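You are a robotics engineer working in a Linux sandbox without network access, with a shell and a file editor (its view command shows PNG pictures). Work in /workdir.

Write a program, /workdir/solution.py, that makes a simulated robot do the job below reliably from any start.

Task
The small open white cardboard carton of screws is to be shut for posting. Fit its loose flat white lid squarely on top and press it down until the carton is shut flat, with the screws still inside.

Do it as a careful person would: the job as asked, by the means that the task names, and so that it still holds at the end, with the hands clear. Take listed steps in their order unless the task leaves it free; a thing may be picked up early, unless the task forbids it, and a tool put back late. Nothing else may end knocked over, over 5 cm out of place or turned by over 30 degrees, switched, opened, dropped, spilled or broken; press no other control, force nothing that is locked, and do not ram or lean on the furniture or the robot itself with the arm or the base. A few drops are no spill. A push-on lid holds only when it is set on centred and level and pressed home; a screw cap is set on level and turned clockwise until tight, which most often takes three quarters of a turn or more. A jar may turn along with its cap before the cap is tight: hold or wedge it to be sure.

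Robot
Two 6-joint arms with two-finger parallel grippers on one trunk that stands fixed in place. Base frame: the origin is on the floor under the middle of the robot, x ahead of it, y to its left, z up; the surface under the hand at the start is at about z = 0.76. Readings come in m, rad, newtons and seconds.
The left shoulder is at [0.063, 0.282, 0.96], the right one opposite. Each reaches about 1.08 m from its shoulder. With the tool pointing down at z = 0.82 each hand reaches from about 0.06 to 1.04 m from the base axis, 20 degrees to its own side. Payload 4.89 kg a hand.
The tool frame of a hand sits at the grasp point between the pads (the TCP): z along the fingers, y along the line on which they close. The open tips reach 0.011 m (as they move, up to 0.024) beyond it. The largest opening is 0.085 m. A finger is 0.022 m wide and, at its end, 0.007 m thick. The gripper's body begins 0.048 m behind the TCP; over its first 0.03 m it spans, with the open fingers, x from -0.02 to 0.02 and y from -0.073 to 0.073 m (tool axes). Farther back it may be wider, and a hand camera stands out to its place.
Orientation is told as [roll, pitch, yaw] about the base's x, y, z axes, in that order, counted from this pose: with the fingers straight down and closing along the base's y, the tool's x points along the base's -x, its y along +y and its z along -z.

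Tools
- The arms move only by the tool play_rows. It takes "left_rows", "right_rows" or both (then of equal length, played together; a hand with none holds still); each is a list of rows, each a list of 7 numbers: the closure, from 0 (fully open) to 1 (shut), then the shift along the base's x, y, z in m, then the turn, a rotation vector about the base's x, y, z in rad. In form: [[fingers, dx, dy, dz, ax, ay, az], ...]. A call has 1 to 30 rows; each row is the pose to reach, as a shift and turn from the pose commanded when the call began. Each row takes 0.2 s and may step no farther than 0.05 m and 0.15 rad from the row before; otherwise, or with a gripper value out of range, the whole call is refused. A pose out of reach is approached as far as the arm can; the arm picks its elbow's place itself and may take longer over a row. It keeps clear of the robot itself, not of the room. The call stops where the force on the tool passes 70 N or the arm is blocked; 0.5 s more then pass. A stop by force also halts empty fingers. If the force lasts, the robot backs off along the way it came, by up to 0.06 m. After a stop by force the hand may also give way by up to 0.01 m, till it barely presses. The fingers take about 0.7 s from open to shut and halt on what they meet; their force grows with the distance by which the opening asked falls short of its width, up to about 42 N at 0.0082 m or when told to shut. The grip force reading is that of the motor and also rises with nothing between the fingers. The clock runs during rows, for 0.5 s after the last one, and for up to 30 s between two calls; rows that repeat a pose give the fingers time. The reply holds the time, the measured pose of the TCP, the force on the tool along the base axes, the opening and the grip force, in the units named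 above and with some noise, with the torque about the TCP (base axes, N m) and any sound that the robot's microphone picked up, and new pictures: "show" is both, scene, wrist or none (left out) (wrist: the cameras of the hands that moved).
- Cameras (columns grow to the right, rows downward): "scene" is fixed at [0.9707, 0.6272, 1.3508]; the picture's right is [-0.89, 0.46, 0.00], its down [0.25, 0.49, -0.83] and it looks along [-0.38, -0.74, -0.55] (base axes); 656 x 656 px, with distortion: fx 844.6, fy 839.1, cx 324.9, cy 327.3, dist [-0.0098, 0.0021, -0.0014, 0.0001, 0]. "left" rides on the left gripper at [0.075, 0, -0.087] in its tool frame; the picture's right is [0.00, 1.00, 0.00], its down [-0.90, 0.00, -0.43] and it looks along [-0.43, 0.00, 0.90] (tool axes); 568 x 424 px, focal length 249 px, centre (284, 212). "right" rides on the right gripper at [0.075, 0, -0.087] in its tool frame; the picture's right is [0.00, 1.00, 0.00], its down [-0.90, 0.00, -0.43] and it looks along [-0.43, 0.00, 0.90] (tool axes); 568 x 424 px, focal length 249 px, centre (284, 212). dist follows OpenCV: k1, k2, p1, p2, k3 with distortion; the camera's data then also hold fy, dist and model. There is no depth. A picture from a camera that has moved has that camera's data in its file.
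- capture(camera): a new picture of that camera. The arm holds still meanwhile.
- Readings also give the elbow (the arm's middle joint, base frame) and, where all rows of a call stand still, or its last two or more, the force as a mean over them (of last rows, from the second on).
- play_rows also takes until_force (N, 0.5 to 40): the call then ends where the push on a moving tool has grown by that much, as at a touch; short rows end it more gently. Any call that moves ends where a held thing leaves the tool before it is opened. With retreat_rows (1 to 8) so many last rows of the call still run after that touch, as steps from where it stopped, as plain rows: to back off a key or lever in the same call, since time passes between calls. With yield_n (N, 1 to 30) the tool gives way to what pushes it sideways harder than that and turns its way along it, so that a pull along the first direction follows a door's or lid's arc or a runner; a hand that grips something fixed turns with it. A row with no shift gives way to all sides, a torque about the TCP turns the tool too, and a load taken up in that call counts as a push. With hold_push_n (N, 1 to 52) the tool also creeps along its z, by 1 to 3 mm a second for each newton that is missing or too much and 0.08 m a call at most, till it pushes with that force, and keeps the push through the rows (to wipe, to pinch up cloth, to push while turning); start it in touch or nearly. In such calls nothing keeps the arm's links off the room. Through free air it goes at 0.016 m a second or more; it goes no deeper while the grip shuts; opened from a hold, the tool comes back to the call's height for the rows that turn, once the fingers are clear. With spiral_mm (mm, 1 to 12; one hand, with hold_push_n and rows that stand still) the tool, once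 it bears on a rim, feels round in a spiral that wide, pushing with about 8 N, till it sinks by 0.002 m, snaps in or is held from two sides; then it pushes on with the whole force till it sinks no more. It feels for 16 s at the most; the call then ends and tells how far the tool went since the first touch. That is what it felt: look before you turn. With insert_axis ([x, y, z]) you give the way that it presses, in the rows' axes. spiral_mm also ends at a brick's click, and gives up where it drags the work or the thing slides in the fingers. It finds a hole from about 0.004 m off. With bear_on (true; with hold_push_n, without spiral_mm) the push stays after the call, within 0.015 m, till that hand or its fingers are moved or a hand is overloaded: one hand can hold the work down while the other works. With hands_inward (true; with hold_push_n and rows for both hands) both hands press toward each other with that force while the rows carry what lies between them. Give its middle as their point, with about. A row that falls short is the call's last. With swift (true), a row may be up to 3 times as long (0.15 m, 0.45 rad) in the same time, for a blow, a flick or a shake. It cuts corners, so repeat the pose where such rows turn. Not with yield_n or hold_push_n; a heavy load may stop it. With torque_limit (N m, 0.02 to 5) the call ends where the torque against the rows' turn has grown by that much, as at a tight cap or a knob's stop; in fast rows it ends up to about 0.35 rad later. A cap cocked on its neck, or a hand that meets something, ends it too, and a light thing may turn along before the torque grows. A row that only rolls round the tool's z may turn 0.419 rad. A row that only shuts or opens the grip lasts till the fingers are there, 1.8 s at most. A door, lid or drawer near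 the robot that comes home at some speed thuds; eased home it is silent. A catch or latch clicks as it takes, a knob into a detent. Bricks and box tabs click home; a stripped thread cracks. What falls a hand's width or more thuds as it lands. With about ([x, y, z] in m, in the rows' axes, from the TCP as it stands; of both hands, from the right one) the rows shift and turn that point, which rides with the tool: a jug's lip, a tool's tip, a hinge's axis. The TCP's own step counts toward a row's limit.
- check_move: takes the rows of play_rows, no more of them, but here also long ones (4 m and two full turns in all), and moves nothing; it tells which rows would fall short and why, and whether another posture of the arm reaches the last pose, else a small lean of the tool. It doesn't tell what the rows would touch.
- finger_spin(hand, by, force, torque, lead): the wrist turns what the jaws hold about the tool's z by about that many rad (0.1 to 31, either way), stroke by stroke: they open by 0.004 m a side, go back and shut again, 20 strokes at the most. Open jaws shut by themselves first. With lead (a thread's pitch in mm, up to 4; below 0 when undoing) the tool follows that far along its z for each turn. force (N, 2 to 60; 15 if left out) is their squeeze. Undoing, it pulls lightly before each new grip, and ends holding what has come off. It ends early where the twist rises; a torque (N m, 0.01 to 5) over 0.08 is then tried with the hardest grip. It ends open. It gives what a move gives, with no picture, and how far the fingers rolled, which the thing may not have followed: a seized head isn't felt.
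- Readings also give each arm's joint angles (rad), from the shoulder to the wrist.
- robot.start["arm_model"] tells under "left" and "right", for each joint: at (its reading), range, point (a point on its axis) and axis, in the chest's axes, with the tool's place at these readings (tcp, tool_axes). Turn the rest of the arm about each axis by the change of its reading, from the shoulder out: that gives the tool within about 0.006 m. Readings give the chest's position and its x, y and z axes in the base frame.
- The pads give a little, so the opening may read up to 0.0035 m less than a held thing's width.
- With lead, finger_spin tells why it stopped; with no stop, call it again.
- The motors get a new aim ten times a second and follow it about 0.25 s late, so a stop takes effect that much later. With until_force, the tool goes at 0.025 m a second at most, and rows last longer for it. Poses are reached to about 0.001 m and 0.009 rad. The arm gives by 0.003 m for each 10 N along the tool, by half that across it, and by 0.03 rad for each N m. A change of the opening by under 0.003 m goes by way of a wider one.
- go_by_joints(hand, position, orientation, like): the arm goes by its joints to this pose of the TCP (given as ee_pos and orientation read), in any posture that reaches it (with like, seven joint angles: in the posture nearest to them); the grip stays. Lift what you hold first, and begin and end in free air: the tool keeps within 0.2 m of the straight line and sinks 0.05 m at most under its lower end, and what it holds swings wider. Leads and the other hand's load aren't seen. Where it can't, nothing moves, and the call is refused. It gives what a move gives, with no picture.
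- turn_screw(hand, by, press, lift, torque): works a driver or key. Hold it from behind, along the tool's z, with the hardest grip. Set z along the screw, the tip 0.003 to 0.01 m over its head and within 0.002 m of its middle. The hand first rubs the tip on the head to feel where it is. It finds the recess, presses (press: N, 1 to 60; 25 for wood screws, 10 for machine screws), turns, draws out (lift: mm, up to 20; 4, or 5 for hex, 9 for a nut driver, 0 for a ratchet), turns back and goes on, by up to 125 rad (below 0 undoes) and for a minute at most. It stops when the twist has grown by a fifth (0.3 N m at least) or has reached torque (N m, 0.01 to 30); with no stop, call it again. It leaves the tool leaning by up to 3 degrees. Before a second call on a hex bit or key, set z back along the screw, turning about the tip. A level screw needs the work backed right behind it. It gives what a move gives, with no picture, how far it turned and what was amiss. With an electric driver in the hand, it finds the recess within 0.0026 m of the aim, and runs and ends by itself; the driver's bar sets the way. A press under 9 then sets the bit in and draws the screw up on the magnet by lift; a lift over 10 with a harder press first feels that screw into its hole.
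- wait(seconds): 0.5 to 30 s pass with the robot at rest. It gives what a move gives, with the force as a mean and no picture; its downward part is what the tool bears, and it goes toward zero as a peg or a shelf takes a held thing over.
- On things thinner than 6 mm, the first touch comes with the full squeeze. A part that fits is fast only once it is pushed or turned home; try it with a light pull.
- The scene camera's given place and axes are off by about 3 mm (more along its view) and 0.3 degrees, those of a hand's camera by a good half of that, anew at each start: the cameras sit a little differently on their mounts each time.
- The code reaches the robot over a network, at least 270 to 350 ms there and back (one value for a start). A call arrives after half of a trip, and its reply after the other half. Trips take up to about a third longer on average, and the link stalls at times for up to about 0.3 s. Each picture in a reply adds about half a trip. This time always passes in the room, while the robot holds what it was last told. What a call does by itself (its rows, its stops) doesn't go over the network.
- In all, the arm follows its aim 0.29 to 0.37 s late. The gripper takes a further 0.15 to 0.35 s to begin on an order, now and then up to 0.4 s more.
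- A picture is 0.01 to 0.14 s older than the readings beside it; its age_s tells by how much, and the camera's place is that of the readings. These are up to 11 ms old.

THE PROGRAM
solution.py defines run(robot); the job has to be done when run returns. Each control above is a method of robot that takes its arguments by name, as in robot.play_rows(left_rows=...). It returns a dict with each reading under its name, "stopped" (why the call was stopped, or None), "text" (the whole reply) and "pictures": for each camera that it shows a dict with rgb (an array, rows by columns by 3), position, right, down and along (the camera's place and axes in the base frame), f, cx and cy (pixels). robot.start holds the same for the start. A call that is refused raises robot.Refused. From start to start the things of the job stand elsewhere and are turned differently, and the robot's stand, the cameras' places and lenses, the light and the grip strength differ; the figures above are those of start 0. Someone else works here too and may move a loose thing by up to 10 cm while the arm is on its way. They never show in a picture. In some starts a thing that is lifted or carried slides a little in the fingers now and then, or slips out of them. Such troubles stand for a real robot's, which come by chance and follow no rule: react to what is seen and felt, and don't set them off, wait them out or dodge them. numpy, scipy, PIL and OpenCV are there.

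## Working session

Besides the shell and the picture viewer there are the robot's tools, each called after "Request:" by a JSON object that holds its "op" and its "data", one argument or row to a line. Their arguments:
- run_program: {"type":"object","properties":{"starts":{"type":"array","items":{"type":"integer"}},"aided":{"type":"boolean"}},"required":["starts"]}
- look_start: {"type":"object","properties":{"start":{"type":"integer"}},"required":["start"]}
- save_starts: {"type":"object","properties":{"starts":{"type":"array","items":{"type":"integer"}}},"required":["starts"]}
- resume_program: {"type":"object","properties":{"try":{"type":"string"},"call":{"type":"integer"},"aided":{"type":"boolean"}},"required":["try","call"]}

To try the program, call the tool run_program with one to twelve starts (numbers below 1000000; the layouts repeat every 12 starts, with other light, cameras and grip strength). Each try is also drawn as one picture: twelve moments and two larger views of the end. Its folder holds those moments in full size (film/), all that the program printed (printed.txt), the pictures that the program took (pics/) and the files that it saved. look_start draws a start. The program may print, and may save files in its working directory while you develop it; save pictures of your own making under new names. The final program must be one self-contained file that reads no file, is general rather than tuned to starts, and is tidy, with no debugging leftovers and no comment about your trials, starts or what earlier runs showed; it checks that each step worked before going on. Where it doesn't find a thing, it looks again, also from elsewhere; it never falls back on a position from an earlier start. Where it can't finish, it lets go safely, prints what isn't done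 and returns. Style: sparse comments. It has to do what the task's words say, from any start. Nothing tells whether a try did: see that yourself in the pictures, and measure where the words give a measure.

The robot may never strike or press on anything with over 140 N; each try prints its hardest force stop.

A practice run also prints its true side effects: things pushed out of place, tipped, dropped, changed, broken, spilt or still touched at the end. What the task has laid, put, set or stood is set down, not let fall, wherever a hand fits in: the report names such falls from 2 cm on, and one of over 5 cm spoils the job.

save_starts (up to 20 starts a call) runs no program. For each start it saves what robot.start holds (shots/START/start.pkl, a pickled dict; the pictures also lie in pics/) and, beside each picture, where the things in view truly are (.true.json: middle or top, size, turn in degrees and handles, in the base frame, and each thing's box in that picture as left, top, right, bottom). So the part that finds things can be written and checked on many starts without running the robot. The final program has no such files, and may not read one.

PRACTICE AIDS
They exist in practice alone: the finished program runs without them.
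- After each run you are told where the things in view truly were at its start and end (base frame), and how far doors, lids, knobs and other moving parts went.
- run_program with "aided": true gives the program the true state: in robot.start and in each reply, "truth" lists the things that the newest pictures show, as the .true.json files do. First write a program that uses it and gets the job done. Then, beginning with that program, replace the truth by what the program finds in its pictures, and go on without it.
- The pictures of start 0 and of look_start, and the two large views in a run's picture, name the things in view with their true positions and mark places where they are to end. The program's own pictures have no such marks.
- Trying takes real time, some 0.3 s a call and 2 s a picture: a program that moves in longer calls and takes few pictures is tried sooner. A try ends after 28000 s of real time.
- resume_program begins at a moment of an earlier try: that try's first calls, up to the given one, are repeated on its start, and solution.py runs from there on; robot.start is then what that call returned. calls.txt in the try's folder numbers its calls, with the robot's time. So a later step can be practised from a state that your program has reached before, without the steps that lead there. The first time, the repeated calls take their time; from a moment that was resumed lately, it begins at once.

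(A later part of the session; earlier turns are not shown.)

Request:
{"op": "run_program", "data": {
  "starts": [1,4,5,7,11,22,24,26],
  "aided": true
}}

```text
start 1: the program ran to its end; ended at 28 s after 16 calls; force stops 0; side effects: none; picture: runs/008_start1/film.png
truly, at the start (base frame, m): small screw carton middle [1.038, 0.028, 0.768], turned -3.0 degrees; memory module middle [0.604, -0.191, 0.786], turned -96.0 degrees; memory module middle [0.594, -0.19, 0.782], turned -96.0 degrees; laptop middle [0.633, -0.184, 0.78], turned -96.0 degrees; laptop lid middle [0.634, -0.184, 0.764], turned to -0.0 degrees (shut 0.0, open 130.0); battery lock slider middle [0.559, -0.031, 0.791], slid to 0.0 (shut 0.0, open 0.003); drive caddy middle [0.717, -0.094, 0.785], turned -96.0 degrees; laptop fan wheel middle [0.599, -0.055, 0.785], turned to 0.0 degrees (shut 0.0, open 360.0); mouse main button middle [0.792, -0.299, 0.779], slid to -0.0 (shut 0.0, open 0.001); mouse wheel middle [0.804, -0.303, 0.776], turned to 0.0 degrees (shut 0.0, open 360.0); mouse menu button middle [0.817, -0.304, 0.779], slid to -0.0 (shut 0.0, open 0.001); computer mouse middle [0.799, -0.328, 0.774], turned -102.0 degrees; dust brush middle [0.774, 0.208, 0.765], turned 90.0 degrees; blue memory bundle middle [0.806, -0.439, 0.785], turned -114.0 degrees; green memory bundle middle [0.82, -0.415, 0.77], turned -126.0 degrees; card reader middle [0.776, 0.01, 0.764], turned 77.0 degrees
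truly, at the end (base frame, m): small screw carton middle [1.038, 0.028, 0.768], turned -3.0 degrees; small screw middle [0.914, 0.029, 0.762], turned -90.0 degrees; small screw middle [0.914, 0.017, 0.762], turned -90.0 degrees; small screw middle [0.914, 0.041, 0.762], turned -90.0 degrees; small screw middle [0.966, 0.029, 0.762], turned -90.0 degrees; small screw middle [0.966, 0.017, 0.762], turned -90.0 degrees; small screw middle [0.966, 0.041, 0.762], turned -90.0 degrees; rosin box lid middle [0.923, -0.1, 0.775], turned -115.0 degrees; rosin box middle [0.923, -0.1, 0.766], turned -115.0 degrees; screw carton lid middle [0.84, -0.08, 0.761], turned -90.0 degrees; card reader middle [0.776, 0.01, 0.764], turned 77.0 degrees; solid state drive middle [1.035, 0.112, 0.763], turned -6.0 degrees; ashtray collar middle [0.97, -0.161, 0.847], turned -102.0 degrees; cup ashtray middle [0.97, -0.161, 0.805], turned -102.0 degrees; paste pot lid middle [1.0, 0.205, 0.78], turned -90.0 degrees; thermal paste pot middle [1.0, 0.205, 0.769], turned -90.0 degrees
truly, parts that move: laptop lid turns from 0 (shut) to 130 (open) degrees: -0 at the start, -0 to -0 on the way, -0 at the end; battery lock slider slides from 0 (shut) to 3 (open) mm: 0 at the start, 0 to 0 on the way, 0 at the end; laptop fan wheel turns from 0 (shut) to 360 (open) degrees: 0 at the start, 0 to 0 on the way, 0 at the end; mouse main button slides from 0 (shut) to 1 (open) mm: -0 at the start, -0 to -0 on the way, -0 at the end; mouse wheel turns from 0 (shut) to 360 (open) degrees: 0 at the start, 0 to 0 on the way, 0 at the end; mouse menu button slides from 0 (shut) to 1 (open) mm: -0 at the start, -0 to -0 on the way, -0 at the end; monitor panel turns from 0 (shut) to 15 (open) degrees: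 -0 at the start, -0 to -0 on the way, -0 at the end; caddy screw turns from 0 (shut) to 720 (open) degrees: 0 at the start, 0 to 0 on the way, 0 at the end

start 4: the program ran to its end; ended at 27 s after 16 calls; force stops 0; side effects: none; picture: runs/008_start4/film.png
truly, at the start (base frame, m): small screw carton middle [0.671, 0.091, 0.768], turned 22.0 degrees; memory module middle [0.554, -0.191, 0.786], turned -96.0 degrees; memory module middle [0.544, -0.19, 0.782], turned -96.0 degrees; laptop middle [0.583, -0.184, 0.78], turned -96.0 degrees; dust brush middle [0.724, 0.208, 0.765], turned 90.0 degrees; laptop lid middle [0.584, -0.184, 0.764], turned to -0.0 degrees (shut 0.0, open 130.0); blue power board middle [0.78, 0.27, 0.779], turned -90.0 degrees; board holder middle [0.78, 0.27, 0.77], turned -90.0 degrees; laptop fan wheel middle [0.549, -0.055, 0.785], turned to 0.0 degrees (shut 0.0, open 360.0); battery lock slider middle [0.509, -0.031, 0.791], slid to 0.0 (shut 0.0, open 0.003); drive caddy middle [0.667, -0.094, 0.785], turned -96.0 degrees; iron cord middle [0.82, 0.395, 0.771]; paste spreader middle [0.86, 0.33, 0.764], turned -82.0 degrees; rechargeable cell middle [0.778, 0.481, 0.767], turned -113.0 degrees; soldering iron middle [0.906, 0.44, 0.803], turned -90.0 degrees; cross screwdriver middle [0.883, 0.26, 0.768], turned 82.0 degrees
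truly, at the end (base frame, m): small screw carton middle [0.671, 0.091, 0.768], turned 22.0 degrees; card reader middle [0.726, 0.01, 0.764], turned 77.0 degrees; caddy screw middle [0.642, -0.032, 0.79], turned to 0.0 degrees (shut 0.0, open 720.0); dust brush middle [0.724, 0.208, 0.765], turned 90.0 degrees; drive caddy middle [0.667, -0.094, 0.785], turned -96.0 degrees; laptop fan wheel middle [0.549, -0.055, 0.785], turned to 0.0 degrees (shut 0.0, open 360.0); battery lock slider middle [0.509, -0.031, 0.791], slid to 0.0 (shut 0.0, open 0.003); small screw middle [0.864, 0.041, 0.762], turned -90.0 degrees; small screw middle [0.864, 0.029, 0.762], turned -90.0 degrees; blue power board middle [0.78, 0.27, 0.779], turned -90.0 degrees; small screw middle [0.864, 0.017, 0.762], turned -90.0 degrees; board holder middle [0.78, 0.27, 0.77], turned -90.0 degrees; screw carton lid middle [0.79, -0.08, 0.761], turned -90.0 degrees; cross screwdriver middle [0.883, 0.26, 0.768], turned 82.0 degrees; small screw middle [0.916, 0.029, 0.762], turned -90.0 degrees; small screw middle [0.916, 0.017, 0.762], turned -90.0 degrees
truly, parts that move: laptop lid turns from 0 (shut) to 130 (open) degrees: -0 at the start, -0 to -0 on the way, -0 at the end; laptop fan wheel turns from 0 (shut) to 360 (open) degrees: 0 at the start, 0 to 0 on the way, 0 at the end; battery lock slider slides from 0 (shut) to 3 (open) mm: 0 at the start, 0 to 0 on the way, 0 at the end; mouse main button slides from 0 (shut) to 1 (open) mm: -0 at the start, -0 to -0 on the way, -0 at the end; mouse wheel turns from 0 (shut) to 360 (open) degrees: 0 at the start, 0 to 0 on the way, 0 at the end; mouse menu button slides from 0 (shut) to 1 (open) mm: -0 at the start, -0 to -0 on the way, -0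 at the end; monitor panel turns from 0 (shut) to 15 (open) degrees: -0 at the start, -0 to -0 on the way, -0 at the end; caddy screw turns from 0 (shut) to 720 (open) degrees: 0 at the start, 0 to 0 on the way, 0 at the end

start 5: the program ran to its end; ended at 26 s after 16 calls; force stops 0; side effects: none; picture: runs/008_start5/film.png
truly, at the start (base frame, m): small screw carton middle [0.924, 0.168, 0.768], turned 107.0 degrees; laptop middle [0.633, -0.134, 0.78], turned -96.0 degrees; memory module middle [0.604, -0.141, 0.786], turned -96.0 degrees; memory module middle [0.594, -0.14, 0.782], turned -96.0 degrees; laptop lid middle [0.634, -0.134, 0.764], turned to -0.0 degrees (shut 0.0, open 130.0); mouse main button middle [0.792, -0.249, 0.779], slid to -0.0 (shut 0.0, open 0.001); drive caddy middle [0.717, -0.044, 0.785], turned -96.0 degrees; mouse wheel middle [0.804, -0.253, 0.776], turned to 0.0 degrees (shut 0.0, open 360.0); mouse menu button middle [0.817, -0.254, 0.779], slid to -0.0 (shut 0.0, open 0.001); computer mouse middle [0.799, -0.278, 0.774], turned -102.0 degrees; laptop fan wheel middle [0.599, -0.005, 0.785], turned to 0.0 degrees (shut 0.0, open 360.0); blue memory bundle middle [0.806, -0.389, 0.785], turned -114.0 degrees; battery lock slider middle [0.559, 0.019, 0.791], slid to 0.0 (shut 0.0, open 0.003); green memory bundle middle [0.82, -0.365, 0.77], turned -126.0 degrees; stylus middle [0.892, -0.252, 0.764], turned -116.0 degrees; clear memory tray middle [0.822, -0.367, 0.768], turned -126.0 degrees
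truly, at the end (base frame, m): small screw carton middle [0.924, 0.168, 0.768], turned 107.0 degrees; dust brush middle [0.774, 0.258, 0.765], turned 90.0 degrees; card reader middle [0.776, 0.06, 0.764], turned 77.0 degrees; blue power board middle [0.83, 0.32, 0.779], turned -90.0 degrees; board holder middle [0.83, 0.32, 0.77], turned -90.0 degrees; cross screwdriver middle [0.933, 0.31, 0.768], turned 82.0 degrees; screw carton lid middle [0.84, -0.03, 0.761], turned -90.0 degrees; paste pot lid middle [1.0, 0.255, 0.78], turned -90.0 degrees; thermal paste pot middle [1.0, 0.255, 0.769], turned -90.0 degrees; drive caddy middle [0.717, -0.044, 0.785], turned -96.0 degrees; solid state drive middle [1.035, 0.162, 0.763], turned -6.0 degrees; paste spreader middle [0.91, 0.38, 0.764], turned -82.0 degrees; soldering station switch middle [0.993, 0.334, 0.801], turned to -12.0 degrees (shut -12.0, open 12.0); rosin box lid middle [0.923, -0.05, 0.775], turned -115.0 degrees; rosin box middle [0.923, -0.05, 0.766], turned -115.0 degrees; laptop fan wheel middle [0.599, -0.005, 0.785], turned to 0.0 degrees (shut 0.0, open 360.0)
truly, parts that move: laptop lid turns from 0 (shut) to 130 (open) degrees: -0 at the start, -0 to -0 on the way, -0 at the end; mouse main button slides from 0 (shut) to 1 (open) mm: -0 at the start, -0 to -0 on the way, -0 at the end; mouse wheel turns from 0 (shut) to 360 (open) degrees: 0 at the start, 0 to 0 on the way, 0 at the end; mouse menu button slides from 0 (shut) to 1 (open) mm: -0 at the start, -0 to -0 on the way, -0 at the end; laptop fan wheel turns from 0 (shut) to 360 (open) degrees: 0 at the start, 0 to 0 on the way, 0 at the end; battery lock slider slides from 0 (shut) to 3 (open) mm: 0 at the start, 0 to 0 on the way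, 0 at the end; monitor panel turns from 0 (shut) to 15 (open) degrees: -0 at the start, -0 to -0 on the way, -0 at the end; caddy screw turns from 0 (shut) to 720 (open) degrees: 0 at the start, 0 to 0 on the way, 0 at the end

start 7: the program ran to its end; ended at 27 s after 16 calls; force stops 0; side effects: none; picture: runs/008_start7/film.png
truly, at the start (base frame, m): small screw carton middle [0.956, 0.036, 0.768], turned -88.0 degrees; dust brush middle [0.724, 0.208, 0.765], turned 90.0 degrees; blue power board middle [0.78, 0.27, 0.779], turned -90.0 degrees; board holder middle [0.78, 0.27, 0.77], turned -90.0 degrees; memory module middle [0.554, -0.191, 0.786], turned -96.0 degrees; memory module middle [0.544, -0.19, 0.782], turned -96.0 degrees; laptop middle [0.583, -0.184, 0.78], turned -96.0 degrees; laptop lid middle [0.584, -0.184, 0.764], turned to -0.0 degrees (shut 0.0, open 130.0); cross screwdriver middle [0.883, 0.26, 0.768], turned 82.0 degrees; iron cord middle [0.82, 0.395, 0.771]; paste spreader middle [0.86, 0.33, 0.764], turned -82.0 degrees; card reader middle [0.726, 0.01, 0.764], turned 77.0 degrees; mouse main button middle [0.742, -0.299, 0.779], slid to -0.0 (shut 0.0, open 0.001); soldering station switch middle [0.943, 0.284, 0.801], turned to -12.0 degrees (shut -12.0, open 12.0); iron heat dial middle [0.933, 0.324, 0.8], turned to -120.0 degrees (shut -120.0, open 120.0); drive caddy middle [0.667, -0.094, 0.785], turned -96.0 degrees
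truly, at the end (base frame, m): small screw carton middle [0.956, 0.036, 0.768], turned -88.0 degrees; small screw middle [0.864, 0.029, 0.762], turned -90.0 degrees; small screw middle [0.864, 0.041, 0.762], turned -90.0 degrees; small screw middle [0.864, 0.017, 0.762], turned -90.0 degrees; small screw middle [0.916, 0.029, 0.762], turned -90.0 degrees; small screw middle [0.916, 0.041, 0.762], turned -90.0 degrees; small screw middle [0.916, 0.017, 0.762], turned -90.0 degrees; rosin box lid middle [0.873, -0.1, 0.775], turned -115.0 degrees; rosin box middle [0.873, -0.1, 0.766], turned -115.0 degrees; solid state drive middle [0.985, 0.112, 0.763], turned -6.0 degrees; screw carton lid middle [0.79, -0.08, 0.761], turned -90.0 degrees; card reader middle [0.726, 0.01, 0.764], turned 77.0 degrees; ashtray collar middle [0.92, -0.161, 0.847], turned -102.0 degrees; paste pot lid middle [0.95, 0.205, 0.78], turned -90.0 degrees; thermal paste pot middle [0.95, 0.205, 0.769], turned -90.0 degrees; cup ashtray middle [0.92, -0.161, 0.805], turned -102.0 degrees
truly, parts that move: laptop lid turns from 0 (shut) to 130 (open) degrees: -0 at the start, -0 to -0 on the way, -0 at the end; mouse main button slides from 0 (shut) to 1 (open) mm: -0 at the start, -0 to -0 on the way, -0 at the end; soldering station switch turns from -12 (shut) to 12 (open) degrees: -12 at the start, -12 to -12 on the way, -12 at the end; iron heat dial turns from -120 (shut) to 120 (open) degrees: -120 at the start, -120 to -120 on the way, -120 at the end; mouse wheel turns from 0 (shut) to 360 (open) degrees: 0 at the start, 0 to 0 on the way, 0 at the end; laptop fan wheel turns from 0 (shut) to 360 (open) degrees: 0 at the start, 0 to 0 on the way, 0 at the end; mouse menu button slides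 from 0 (shut) to 1 (open) mm: -0 at the start, -0 to -0 on the way, -0 at the end; battery lock slider slides from 0 (shut) to 3 (open) mm: 0 at the start, 0 to 0 on the way, 0 at the end

start 11: the program ran to its end; ended at 26 s after 16 calls; force stops 0; side effects: none; picture: runs/008_start11/film.png
truly, at the start (base frame, m): small screw carton middle [0.989, 0.028, 0.768], turned 117.0 degrees; memory module middle [0.554, -0.191, 0.786], turned -96.0 degrees; memory module middle [0.544, -0.19, 0.782], turned -96.0 degrees; laptop middle [0.583, -0.184, 0.78], turned -96.0 degrees; laptop lid middle [0.584, -0.184, 0.764], turned to -0.0 degrees (shut 0.0, open 130.0); mouse main button middle [0.742, -0.299, 0.779], slid to -0.0 (shut 0.0, open 0.001); dust brush middle [0.724, 0.209, 0.765], turned 90.0 degrees; laptop fan wheel middle [0.549, -0.054, 0.785], turned to 0.0 degrees (shut 0.0, open 360.0); drive caddy middle [0.667, -0.094, 0.785], turned -96.0 degrees; computer mouse middle [0.749, -0.328, 0.774], turned -102.0 degrees; mouse menu button middle [0.767, -0.304, 0.779], slid to -0.0 (shut 0.0, open 0.001); battery lock slider middle [0.509, -0.031, 0.791], slid to 0.0 (shut 0.0, open 0.003); blue power board middle [0.78, 0.27, 0.779], turned -90.0 degrees; board holder middle [0.78, 0.27, 0.77], turned -90.0 degrees; blue memory bundle middle [0.756, -0.438, 0.785], turned -114.0 degrees; first network plug middle [0.667, -0.52, 0.765], turned -90.0 degrees
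truly, at the end (base frame, m): small screw carton middle [0.989, 0.028, 0.768], turned 117.0 degrees; small screw middle [0.916, 0.029, 0.762], turned -90.0 degrees; small screw middle [0.864, 0.029, 0.762], turned -90.0 degrees; small screw middle [0.916, 0.017, 0.762], turned -90.0 degrees; small screw middle [0.864, 0.017, 0.762], turned -90.0 degrees; small screw middle [0.916, 0.041, 0.762], turned -90.0 degrees; small screw middle [0.864, 0.041, 0.762], turned -90.0 degrees; rosin box lid middle [0.873, -0.1, 0.775], turned -115.0 degrees; rosin box middle [0.873, -0.1, 0.766], turned -115.0 degrees; solid state drive middle [0.985, 0.112, 0.763], turned -6.0 degrees; screw carton lid middle [0.79, -0.08, 0.761], turned -90.0 degrees; ashtray collar middle [0.92, -0.161, 0.847], turned -102.0 degrees; card reader middle [0.726, 0.01, 0.764], turned 77.0 degrees; cup ashtray middle [0.92, -0.161, 0.805], turned -102.0 degrees; paste pot lid middle [0.95, 0.205, 0.78], turned -90.0 degrees; thermal paste pot middle [0.95, 0.205, 0.769], turned -90.0 degrees
truly, parts that move: laptop lid turns from 0 (shut) to 130 (open) degrees: -0 at the start, -0 to -0 on the way, -0 at the end; mouse main button slides from 0 (shut) to 1 (open) mm: -0 at the start, -0 to -0 on the way, -0 at the end; laptop fan wheel turns from 0 (shut) to 360 (open) degrees: 0 at the start, 0 to 0 on the way, 0 at the end; mouse menu button slides from 0 (shut) to 1 (open) mm: -0 at the start, -0 to -0 on the way, -0 at the end; battery lock slider slides from 0 (shut) to 3 (open) mm: 0 at the start, 0 to 0 on the way, 0 at the end; monitor panel turns from 0 (shut) to 15 (open) degrees: -0 at the start, -0 to -0 on the way, -0 at the end; caddy screw turns from 0 (shut) to 720 (open) degrees: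 0 at the start, 0 to 0 on the way, 0 at the end; caddy screw turns from 0 (shut) to 720 (open) degrees: 0 at the start, 0 to 0 on the way, 0 at the end

start 22: the program ran to its end; ended at 28 s after 16 calls; force stops 0; side effects: none; picture: runs/008_start22/film.png
truly, at the start (base frame, m): small screw carton middle [1.046, -0.029, 0.768], turned 174.0 degrees; dust brush middle [0.774, 0.208, 0.765], turned 90.0 degrees; memory module middle [0.604, -0.191, 0.786], turned -96.0 degrees; memory module middle [0.594, -0.19, 0.782], turned -96.0 degrees; laptop middle [0.633, -0.184, 0.78], turned -96.0 degrees; blue power board middle [0.83, 0.27, 0.779], turned -90.0 degrees; board holder middle [0.83, 0.27, 0.77], turned -90.0 degrees; laptop lid middle [0.634, -0.184, 0.764], turned to -0.0 degrees (shut 0.0, open 130.0); laptop fan wheel middle [0.599, -0.055, 0.785], turned to 0.0 degrees (shut 0.0, open 360.0); cross screwdriver middle [0.933, 0.26, 0.768], turned 82.0 degrees; card reader middle [0.776, 0.01, 0.764], turned 77.0 degrees; iron cord middle [0.87, 0.395, 0.771]; paste spreader middle [0.91, 0.33, 0.764], turned -82.0 degrees; mouse main button middle [0.792, -0.299, 0.779], slid to -0.0 (shut 0.0, open 0.001); battery lock slider middle [0.559, -0.031, 0.791], slid to 0.0 (shut 0.0, open 0.003); drive caddy middle [0.717, -0.094, 0.785], turned -96.0 degrees
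truly, at the end (base frame, m): small screw carton middle [1.046, -0.029, 0.768], turned 174.0 degrees; rosin box lid middle [0.923, -0.1, 0.775], turned -115.0 degrees; small screw middle [0.914, 0.017, 0.762], turned -90.0 degrees; small screw middle [0.966, 0.017, 0.762], turned -90.0 degrees; small screw middle [0.914, 0.029, 0.762], turned -90.0 degrees; rosin box middle [0.923, -0.1, 0.766], turned -115.0 degrees; small screw middle [0.966, 0.029, 0.762], turned -90.0 degrees; small screw middle [0.914, 0.041, 0.762], turned -90.0 degrees; small screw middle [0.966, 0.041, 0.762], turned -90.0 degrees; ashtray collar middle [0.97, -0.161, 0.847], turned -102.0 degrees; cup ashtray middle [0.97, -0.161, 0.805], turned -102.0 degrees; screw carton lid middle [0.84, -0.08, 0.761], turned -90.0 degrees; data cable plug middle [0.916, -0.175, 0.763], turned 87.0 degrees; card reader middle [0.776, 0.01, 0.764], turned 77.0 degrees; solid state drive middle [1.035, 0.112, 0.763], turned -6.0 degrees; monitor middle [1.019, -0.19, 0.855], turned -95.0 degrees
truly, parts that move: laptop lid turns from 0 (shut) to 130 (open) degrees: -0 at the start, -0 to -0 on the way, -0 at the end; laptop fan wheel turns from 0 (shut) to 360 (open) degrees: 0 at the start, 0 to 0 on the way, 0 at the end; mouse main button slides from 0 (shut) to 1 (open) mm: -0 at the start, -0 to -0 on the way, -0 at the end; battery lock slider slides from 0 (shut) to 3 (open) mm: 0 at the start, 0 to 0 on the way, 0 at the end; mouse wheel turns from 0 (shut) to 360 (open) degrees: 0 at the start, 0 to 0 on the way, 0 at the end; mouse menu button slides from 0 (shut) to 1 (open) mm: -0 at the start, -0 to -0 on the way, -0 at the end; monitor panel turns from 0 (shut) to 15 (open) degrees: -0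 at the start, -0 to -0 on the way, -0 at the end; caddy screw turns from 0 (shut) to 720 (open) degrees: 0 at the start, 0 to 0 on the way, 0 at the end

start 24: the program ran to its end; ended at 26 s after 16 calls; force stops 0; side effects: none; picture: runs/008_start24/film.png
truly, at the start (base frame, m): small screw carton middle [0.877, 0.076, 0.768], turned -89.0 degrees; memory module middle [0.604, -0.241, 0.786], turned -96.0 degrees; memory module middle [0.594, -0.24, 0.782], turned -96.0 degrees; laptop middle [0.633, -0.234, 0.78], turned -96.0 degrees; laptop lid middle [0.634, -0.234, 0.764], turned to -0.0 degrees (shut 0.0, open 130.0); drive caddy middle [0.717, -0.144, 0.785], turned -96.0 degrees; laptop fan wheel middle [0.599, -0.105, 0.785], turned to 0.0 degrees (shut 0.0, open 360.0); battery lock slider middle [0.559, -0.081, 0.791], slid to 0.0 (shut 0.0, open 0.003); mouse main button middle [0.792, -0.349, 0.779], slid to -0.0 (shut 0.0, open 0.001); mouse wheel middle [0.804, -0.353, 0.776], turned to 0.0 degrees (shut 0.0, open 360.0); mouse menu button middle [0.817, -0.354, 0.779], slid to -0.0 (shut 0.0, open 0.001); computer mouse middle [0.799, -0.378, 0.774], turned -102.0 degrees; dust brush middle [0.774, 0.158, 0.765], turned 90.0 degrees; screw carton lid middle [0.84, -0.13, 0.761], turned -90.0 degrees; blue power board middle [0.83, 0.22, 0.779], turned -90.0 degrees; board holder middle [0.83, 0.22, 0.77], turned -90.0 degrees
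truly, at the end (base frame, m): small screw carton middle [0.877, 0.076, 0.768], turned -89.0 degrees; dust brush middle [0.774, 0.158, 0.765], turned 90.0 degrees; card reader middle [0.776, -0.04, 0.764], turned 77.0 degrees; small screw middle [0.914, -0.009, 0.762], turned -90.0 degrees; blue power board middle [0.83, 0.22, 0.779], turned -90.0 degrees; board holder middle [0.83, 0.22, 0.77], turned -90.0 degrees; cross screwdriver middle [0.933, 0.21, 0.768], turned 82.0 degrees; paste pot lid middle [1.0, 0.155, 0.78], turned -90.0 degrees; thermal paste pot middle [1.0, 0.155, 0.769], turned -90.0 degrees; screw carton lid middle [0.84, -0.13, 0.761], turned -90.0 degrees; solid state drive middle [1.035, 0.062, 0.763], turned -6.0 degrees; soldering station switch middle [0.993, 0.234, 0.801], turned to -12.0 degrees (shut -12.0, open 12.0); paste spreader middle [0.91, 0.28, 0.764], turned -82.0 degrees; drive caddy middle [0.717, -0.144, 0.785], turned -96.0 degrees; iron heat dial middle [0.983, 0.274, 0.8], turned to -120.0 degrees (shut -120.0, open 120.0); rosin box lid middle [0.923, -0.15, 0.775], turned -115.0 degrees
truly, parts that move: laptop lid turns from 0 (shut) to 130 (open) degrees: -0 at the start, -0 to -0 on the way, -0 at the end; laptop fan wheel turns from 0 (shut) to 360 (open) degrees: 0 at the start, 0 to 0 on the way, 0 at the end; battery lock slider slides from 0 (shut) to 3 (open) mm: 0 at the start, 0 to 0 on the way, 0 at the end; mouse main button slides from 0 (shut) to 1 (open) mm: -0 at the start, -0 to -0 on the way, -0 at the end; mouse wheel turns from 0 (shut) to 360 (open) degrees: 0 at the start, 0 to 0 on the way, 0 at the end; mouse menu button slides from 0 (shut) to 1 (open) mm: -0 at the start, -0 to -0 on the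 way, -0 at the end; monitor panel turns from 0 (shut) to 15 (open) degrees: -0 at the start, -0 to -0 on the way, -0 at the end; caddy screw turns from 0 (shut) to 720 (open) degrees: 0 at the start, 0 to 0 on the way, 0 at the end

start 26: the program ran to its end; ended at 28 s after 16 calls; force stops 0; side effects: none; picture: runs/008_start26/film.png
truly, at the start (base frame, m): small screw carton middle [0.7, 0.095, 0.768], turned -10.0 degrees; memory module middle [0.554, -0.191, 0.786], turned -96.0 degrees; memory module middle [0.544, -0.19, 0.782], turned -96.0 degrees; laptop middle [0.583, -0.184, 0.78], turned -96.0 degrees; laptop fan wheel middle [0.549, -0.055, 0.785], turned to 0.0 degrees (shut 0.0, open 360.0); laptop lid middle [0.584, -0.184, 0.764], turned to -0.0 degrees (shut 0.0, open 130.0); battery lock slider middle [0.509, -0.031, 0.791], slid to 0.0 (shut 0.0, open 0.003); drive caddy middle [0.667, -0.094, 0.785], turned -96.0 degrees; blue power board middle [0.78, 0.27, 0.779], turned -90.0 degrees; dust brush middle [0.724, 0.208, 0.765], turned 90.0 degrees; board holder middle [0.78, 0.27, 0.77], turned -90.0 degrees; iron cord middle [0.82, 0.395, 0.771]; rechargeable cell middle [0.778, 0.481, 0.767], turned -113.0 degrees; soldering iron middle [0.906, 0.44, 0.803], turned -90.0 degrees; rechargeable cell middle [0.766, 0.514, 0.767], turned -82.0 degrees; paste spreader middle [0.86, 0.33, 0.764], turned -82.0 degrees
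truly, at the end (base frame, m): small screw carton middle [0.7, 0.095, 0.768], turned -10.0 degrees; card reader middle [0.726, 0.01, 0.764], turned 77.0 degrees; caddy screw middle [0.705, -0.039, 0.79], turned to 0.0 degrees (shut 0.0, open 720.0); caddy screw middle [0.642, -0.032, 0.79], turned to 0.0 degrees (shut 0.0, open 720.0); dust brush middle [0.724, 0.208, 0.765], turned 90.0 degrees; small screw middle [0.864, 0.041, 0.762], turned -90.0 degrees; small screw middle [0.864, 0.029, 0.762], turned -90.0 degrees; small screw middle [0.864, 0.017, 0.762], turned -90.0 degrees; drive caddy middle [0.667, -0.094, 0.785], turned -96.0 degrees; blue power board middle [0.78, 0.27, 0.779], turned -90.0 degrees; board holder middle [0.78, 0.27, 0.77], turned -90.0 degrees; screw carton lid middle [0.79, -0.08, 0.761], turned -90.0 degrees; laptop fan wheel middle [0.549, -0.055, 0.785], turned to 0.0 degrees (shut 0.0, open 360.0); battery lock slider middle [0.509, -0.031, 0.791], slid to 0.0 (shut 0.0, open 0.003); cross screwdriver middle [0.883, 0.26, 0.768], turned 82.0 degrees; rosin box lid middle [0.873, -0.1, 0.775], turned -115.0 degrees
truly, parts that move: laptop fan wheel turns from 0 (shut) to 360 (open) degrees: 0 at the start, 0 to 0 on the way, 0 at the end; laptop lid turns from 0 (shut) to 130 (open) degrees: -0 at the start, -0 to -0 on the way, -0 at the end; battery lock slider slides from 0 (shut) to 3 (open) mm: 0 at the start, 0 to 0 on the way, 0 at the end; mouse main button slides from 0 (shut) to 1 (open) mm: -0 at the start, -0 to -0 on the way, -0 at the end; mouse wheel turns from 0 (shut) to 360 (open) degrees: 0 at the start, 0 to 0 on the way, 0 at the end; mouse menu button slides from 0 (shut) to 1 (open) mm: -0 at the start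, -0 to -0 on the way, -0 at the end; monitor panel turns from 0 (shut) to 15 (open) degrees: -0 at the start, -0 to -0 on the way, -0 at the end; caddy screw turns from 0 (shut) to 720 (open) degrees: 0 at the start, 0 to 0 on the way, 0 at the end
```

```bash
cd /workdir; ls; ls dev; cat dev/p1_vision.py
```

```text
dev
pics
runs
shots
solution.py
start0
base.py
common.py
dbg.py
mont.py
outline.py
p1_vision.py
p2_hand.py
t1.py
tri.py
"""Shut the small screw carton: fit its loose lid squarely on top and press it home."""
from dataclasses import dataclass, replace
from itertools import product

import cv2
import numpy as np
from scipy.spatial.transform import Rotation as Rot

TABLE = 0.76
LID = np.array([0.062, 0.048, 0.0024])
CARTON = np.array([0.060, 0.046, 0.016])
WALL = 0.002
OPEN = 0.085
UP = np.array([0.0, 0.0, 1.0])
TOOL_DOWN = Rot.from_euler("y", np.pi)


def lean(yaw, tilt=0.0):
    """Orientation of a hand that heads along yaw, its fingers tilted forward."""
    return Rot.from_euler("ZY", [yaw, -tilt])


def wrap(angle, period=2 * np.pi):
    return (angle + period / 2) % period - period / 2


def at_height(point, z):
    return np.array([point[0], point[1], z])


def apart(a, b):
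    return float(np.hypot(a[0] - b[0], a[1] - b[1]))


def grid(xs, ys, zs=(0.0,)):
    return np.array(list(product(xs, ys, zs)), float)


def tip_length(width):
    """How far the fingertips reach beyond the TCP at this opening."""
    return float(np.interp(width, [0.0, 0.03, 0.048, 0.056, 0.062, 0.070, 0.085],
                           [0.0238, 0.0232, 0.0212, 0.0197, 0.0184, 0.0161, 0.0107]))


# ---------------------------------------------------------------- seeing

@dataclass
class Thing:
    """The top face of the lid or the rim of the carton; its own x is the long side."""
    size: np.ndarray
    pos: np.ndarray
    rot: Rot
    support: float = 0.0
    seen: float = 0.0

    @property
    def yaw(self):
        x = self.rot.apply([1, 0, 0])
        return float(np.arctan2(x[1], x[0]))

    @property
    def tilt(self):
        return float(np.arccos(min(1.0, self.rot.apply(UP)[2])))

    @property
    def rise(self):
        return self.pos[2] - self.size[2] - TABLE

    def world(self, local):
        return self.pos + local @ self.rot.as_matrix().T

    def corners(self, margin=0.0):
        a, b = self.size[:2] / 2 + margin
        return self.world(grid((-a, a), (-b, b), (0, -self.size[2])))

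    def gap(self, points):
        """Level distance of points from the outline, below zero inside it."""
        local = (points - self.pos) @ lean(self.yaw).as_matrix()
        return (np.abs(local[..., :2]) - self.size[:2] / 2).max(-1)


def outline(size, inset=0.0, count=16):
    """Points on the four sides of a rectangle, and their outward normals."""
    half = size[:2] / 2 - inset
    points, normals = np.zeros((4, count, 3)), np.zeros((4, count, 3))
    for side, (axis, sign) in enumerate(product((0, 1), (1, -1))):
        points[side, :, axis] = sign * half[axis]
        points[side, :, 1 - axis] = np.linspace(-1, 1, count) * (half[1 - axis] - 0.003)
        normals[side, :, axis] = sign
    return points.reshape(-1, 3), normals.reshape(-1, 3)


class View:
    """A picture, sampled at points of the base frame."""

    def __init__(self, picture):
        self.picture = picture
        self.eye = np.array(picture["position"], float)
        self.axes = np.array([picture[k] for k in ("right", "down", "along")], float)
        self.rgb = np.asarray(picture["rgb"], np.float32)
        self.white = cv2.GaussianBlur(self.rgb.min(2), (0, 0), 0.6)
        self.clear = np.ones(self.white.shape, np.float32)

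    def project(self, points):
        p = self.picture
        cam = (points - self.eye) @ self.axes.T
        depth = np.maximum(cam[..., 2], 1e-3)
        x, y = np.clip(cam[..., 0] / depth, -4, 4), np.clip(cam[..., 1] / depth, -4, 4)
        if p.get("dist") is not None:
            k1, k2, p1, p2, k3 = p["dist"]
            r = x * x + y * y
            radial = 1 + np.minimum(r, 2) * (k1 + np.minimum(r, 2) * (k2 + np.minimum(r, 2) * k3))
            x, y = (x * radial + 2 * p1 * x * y + p2 * (r + 2 * x * x),
                    y * radial + 2 * p2 * x * y + p1 * (r + 2 * y * y))
        return np.stack([x * p["f"] + p["cx"], y * p.get("fy", p["f"]) + p["cy"]], -1) - 0.5

    def hide(self, points, margin=0):
        hull = cv2.convexHull(np.round(self.project(points)).astype(np.int32))
        cv2.fillConvexPoly(self.clear, hull, 0)
        cv2.polylines(self.clear, [hull], True, 0, 2 * margin + 1)

    def sample(self, points, image=None):
        """Values at a two-dimensional array of points, and which of them are in sight."""
        pixels = self.project(points).astype(np.float32)
        image = self.white if image is None else image
        values = cv2.remap(image, pixels, None, cv2.INTER_LINEAR, borderMode=cv2.BORDER_REPLICATE)
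        return values, cv2.remap(self.clear, pixels, None, cv2.INTER_LINEAR) > 0.99

    def plan(self, centre, half, step=0.001):
        """The picture as seen from above on the level plane through centre."""
        x, y = np.meshgrid(*[np.arange(-round(half / step), round(half / step) + 1) * step] * 2)
        return self.sample(centre + np.stack([x, y, np.zeros_like(x)], -1))

    def pixel(self, point):
        return np.linalg.norm(point - self.eye) / self.picture["f"]

    def rectangles(self, size, centre, half, count):
        """The best matches of a bright outline of this size, level at centre's height."""
        image, sight = self.plan(centre, half)
        image = np.log(cv2.GaussianBlur(image, (0, 0), 0.7) + 15)
        image[~sight] = np.nan
        middle = len(image) // 2
        reach = int(middle * 1.2)
        hits = []
        for degrees in range(0, 90, 5):
            warp = cv2.getRotationMatrix2D((middle, middle), degrees, 1)
            warp[:, 2] += reach - middle
            turned = cv2.warpAffine(image, warp, (2 * reach + 1,) * 2, borderValue=np.nan)
            scores = np.zeros((2,) + turned.shape, np.float32)
            for axis, sign in product((0, 1), (1, -1)):
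                step = np.roll(turned, sign, axis) - np.roll(turned, -2 * sign, axis)
                edge = np.clip(step / 0.4, -0.2, 1)
                cv2.patchNaNs(edge, 0.3)
                edge = cv2.dilate(edge, np.ones((1, 3) if axis else (3, 1)))
                for quarter in (0, 1):
                    across, along = np.round(size[:2] * 1000).astype(int)[::1 if axis != quarter else -1]
                    line = cv2.blur(edge, (1, along - 3) if axis else (along - 3, 1))
                    scores[quarter] += np.roll(line, -sign * (across // 2), axis) / 4
            for quarter, _ in product((0, 1), range(count)):
                _, score, _, peak = cv2.minMaxLoc(scores[quarter])
                cv2.circle(scores[quarter], peak, 20, 0, -1)
                yaw = np.radians(degrees)
                shift = lean(yaw).apply([peak[0] - reach, peak[1] - reach, 0]) / 1000
                hits.append((score, centre + shift, yaw + quarter * np.pi / 2))
        found = []
        for score, pos, yaw in sorted(hits, key=lambda hit: -hit[0]):
            if score > 0.5 and all(apart(pos, t.pos) > 0.012 or abs(wrap(yaw - t.yaw, np.pi)) > 1
                                   for t in found):
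                found.append(Thing(size, pos, lean(yaw), score))
                if len(found) == count:
                    break
        return found

    def edges(self, thing, points, normals, span):
        """Offsets along the normals to the first clear step from light to dark."""
        offsets = np.linspace(-span, span, 61)
        values, sight = self.sample(thing.world(points[:, None] + offsets[:, None] * normals[:, None]))
        width = max(1.0, 0.4 * self.pixel(thing.pos) / (span / 30))
        values = cv2.GaussianBlur(values, (0, 1), width, borderType=cv2.BORDER_REPLICATE)
        fall = -np.gradient(values, axis=1) * self.pixel(thing.pos) / (span / 30)
        inner = fall[:, 1:-1]
        peaks = ((inner >= fall[:, :-2]) & (inner > fall[:, 2:]) & (inner > 5)
                 & (inner > 0.55 * inner.max(1, keepdims=True)))
        rows, first = np.arange(len(points)), peaks.argmax(1) + 1
        a, b, c = (fall[rows, first + k] for k in (-1, 0, 1))
        fine = 0.5 * (a - c) / np.minimum(a - 2 * b + c, -1e-6)
        visible = sight[:, 20:41].all(1)
        return offsets[first] + fine.clip(-1, 1) * span / 30, peaks.any(1) & visible, visible

    def fit(self, thing, height=False, tilt=False, spans=(0.005, 0.003, 0.002)):
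        """Lay the thing's outline on the edges in the picture; its height and tilt may be free."""
        points, normals = outline(thing.size)
        outer = len(points)
        pixel = self.pixel(thing.pos)
        if thing.size is CARTON and pixel < 0.0009:
            inner_points, inner_normals = outline(CARTON, WALL)
            points, normals = np.vstack([points, inner_points]), np.vstack([normals, -inner_normals])
        free = np.array([1, 1, height, 30 * tilt, 30 * tilt, 30, not height or len(points) > outer], float)
        for span in spans:
            span = max(span, 2.5 * pixel)
            offsets, found, visible = self.edges(thing, points, normals, span)
            rays = points - thing.rot.inv().apply(self.eye - thing.pos)
            pull = normals - UP * ((normals * rays).sum(1) / rays[:, 2])[:, None]
            slopes = np.hstack([pull, np.cross(points, pull), np.ones((len(points), 1))]) * free
            weights = found * 1.0
            for scale in np.geomspace(span / 2, 0.4 * pixel, 6):
                change = np.linalg.solve((slopes.T * weights) @ slopes + np.diag([0.02] * 6 + [2.0]),
                                         slopes.T @ (weights * offsets))
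                misses = offsets - slopes @ change
                weights = found / (1 + (misses / scale) ** 2) ** 2
            change *= free
            thing = replace(thing, pos=thing.world(change[:3]), rot=thing.rot * Rot.from_rotvec(change[3:6]))
        on_edge = found & (np.abs(misses) + max(0.0, abs(change[6]) - 0.6 * pixel) < 0.0002 + 0.6 * pixel)
        return replace(thing, support=on_edge[:outer].sum() / max(1, visible[:outer].sum()),
                       seen=visible[:outer].mean())

    def tones(self, thing):
        """Brightness of the border, how much darker it gets just inside, and the ground around."""
        def ring(inset):
            values, sight = self.sample(thing.world(outline(thing.size, inset)[0])[None])
            return np.where(sight, values, np.nan)[0]
        border = np.fmax(ring(0.001), ring(0.0018))
        inside = np.fmin(ring(0.004), ring(0.006))
        return (np.nanmedian(border), np.nanpercentile(inside / (border + 1), 35),
                np.nanpercentile(ring(-0.008), 35))
```

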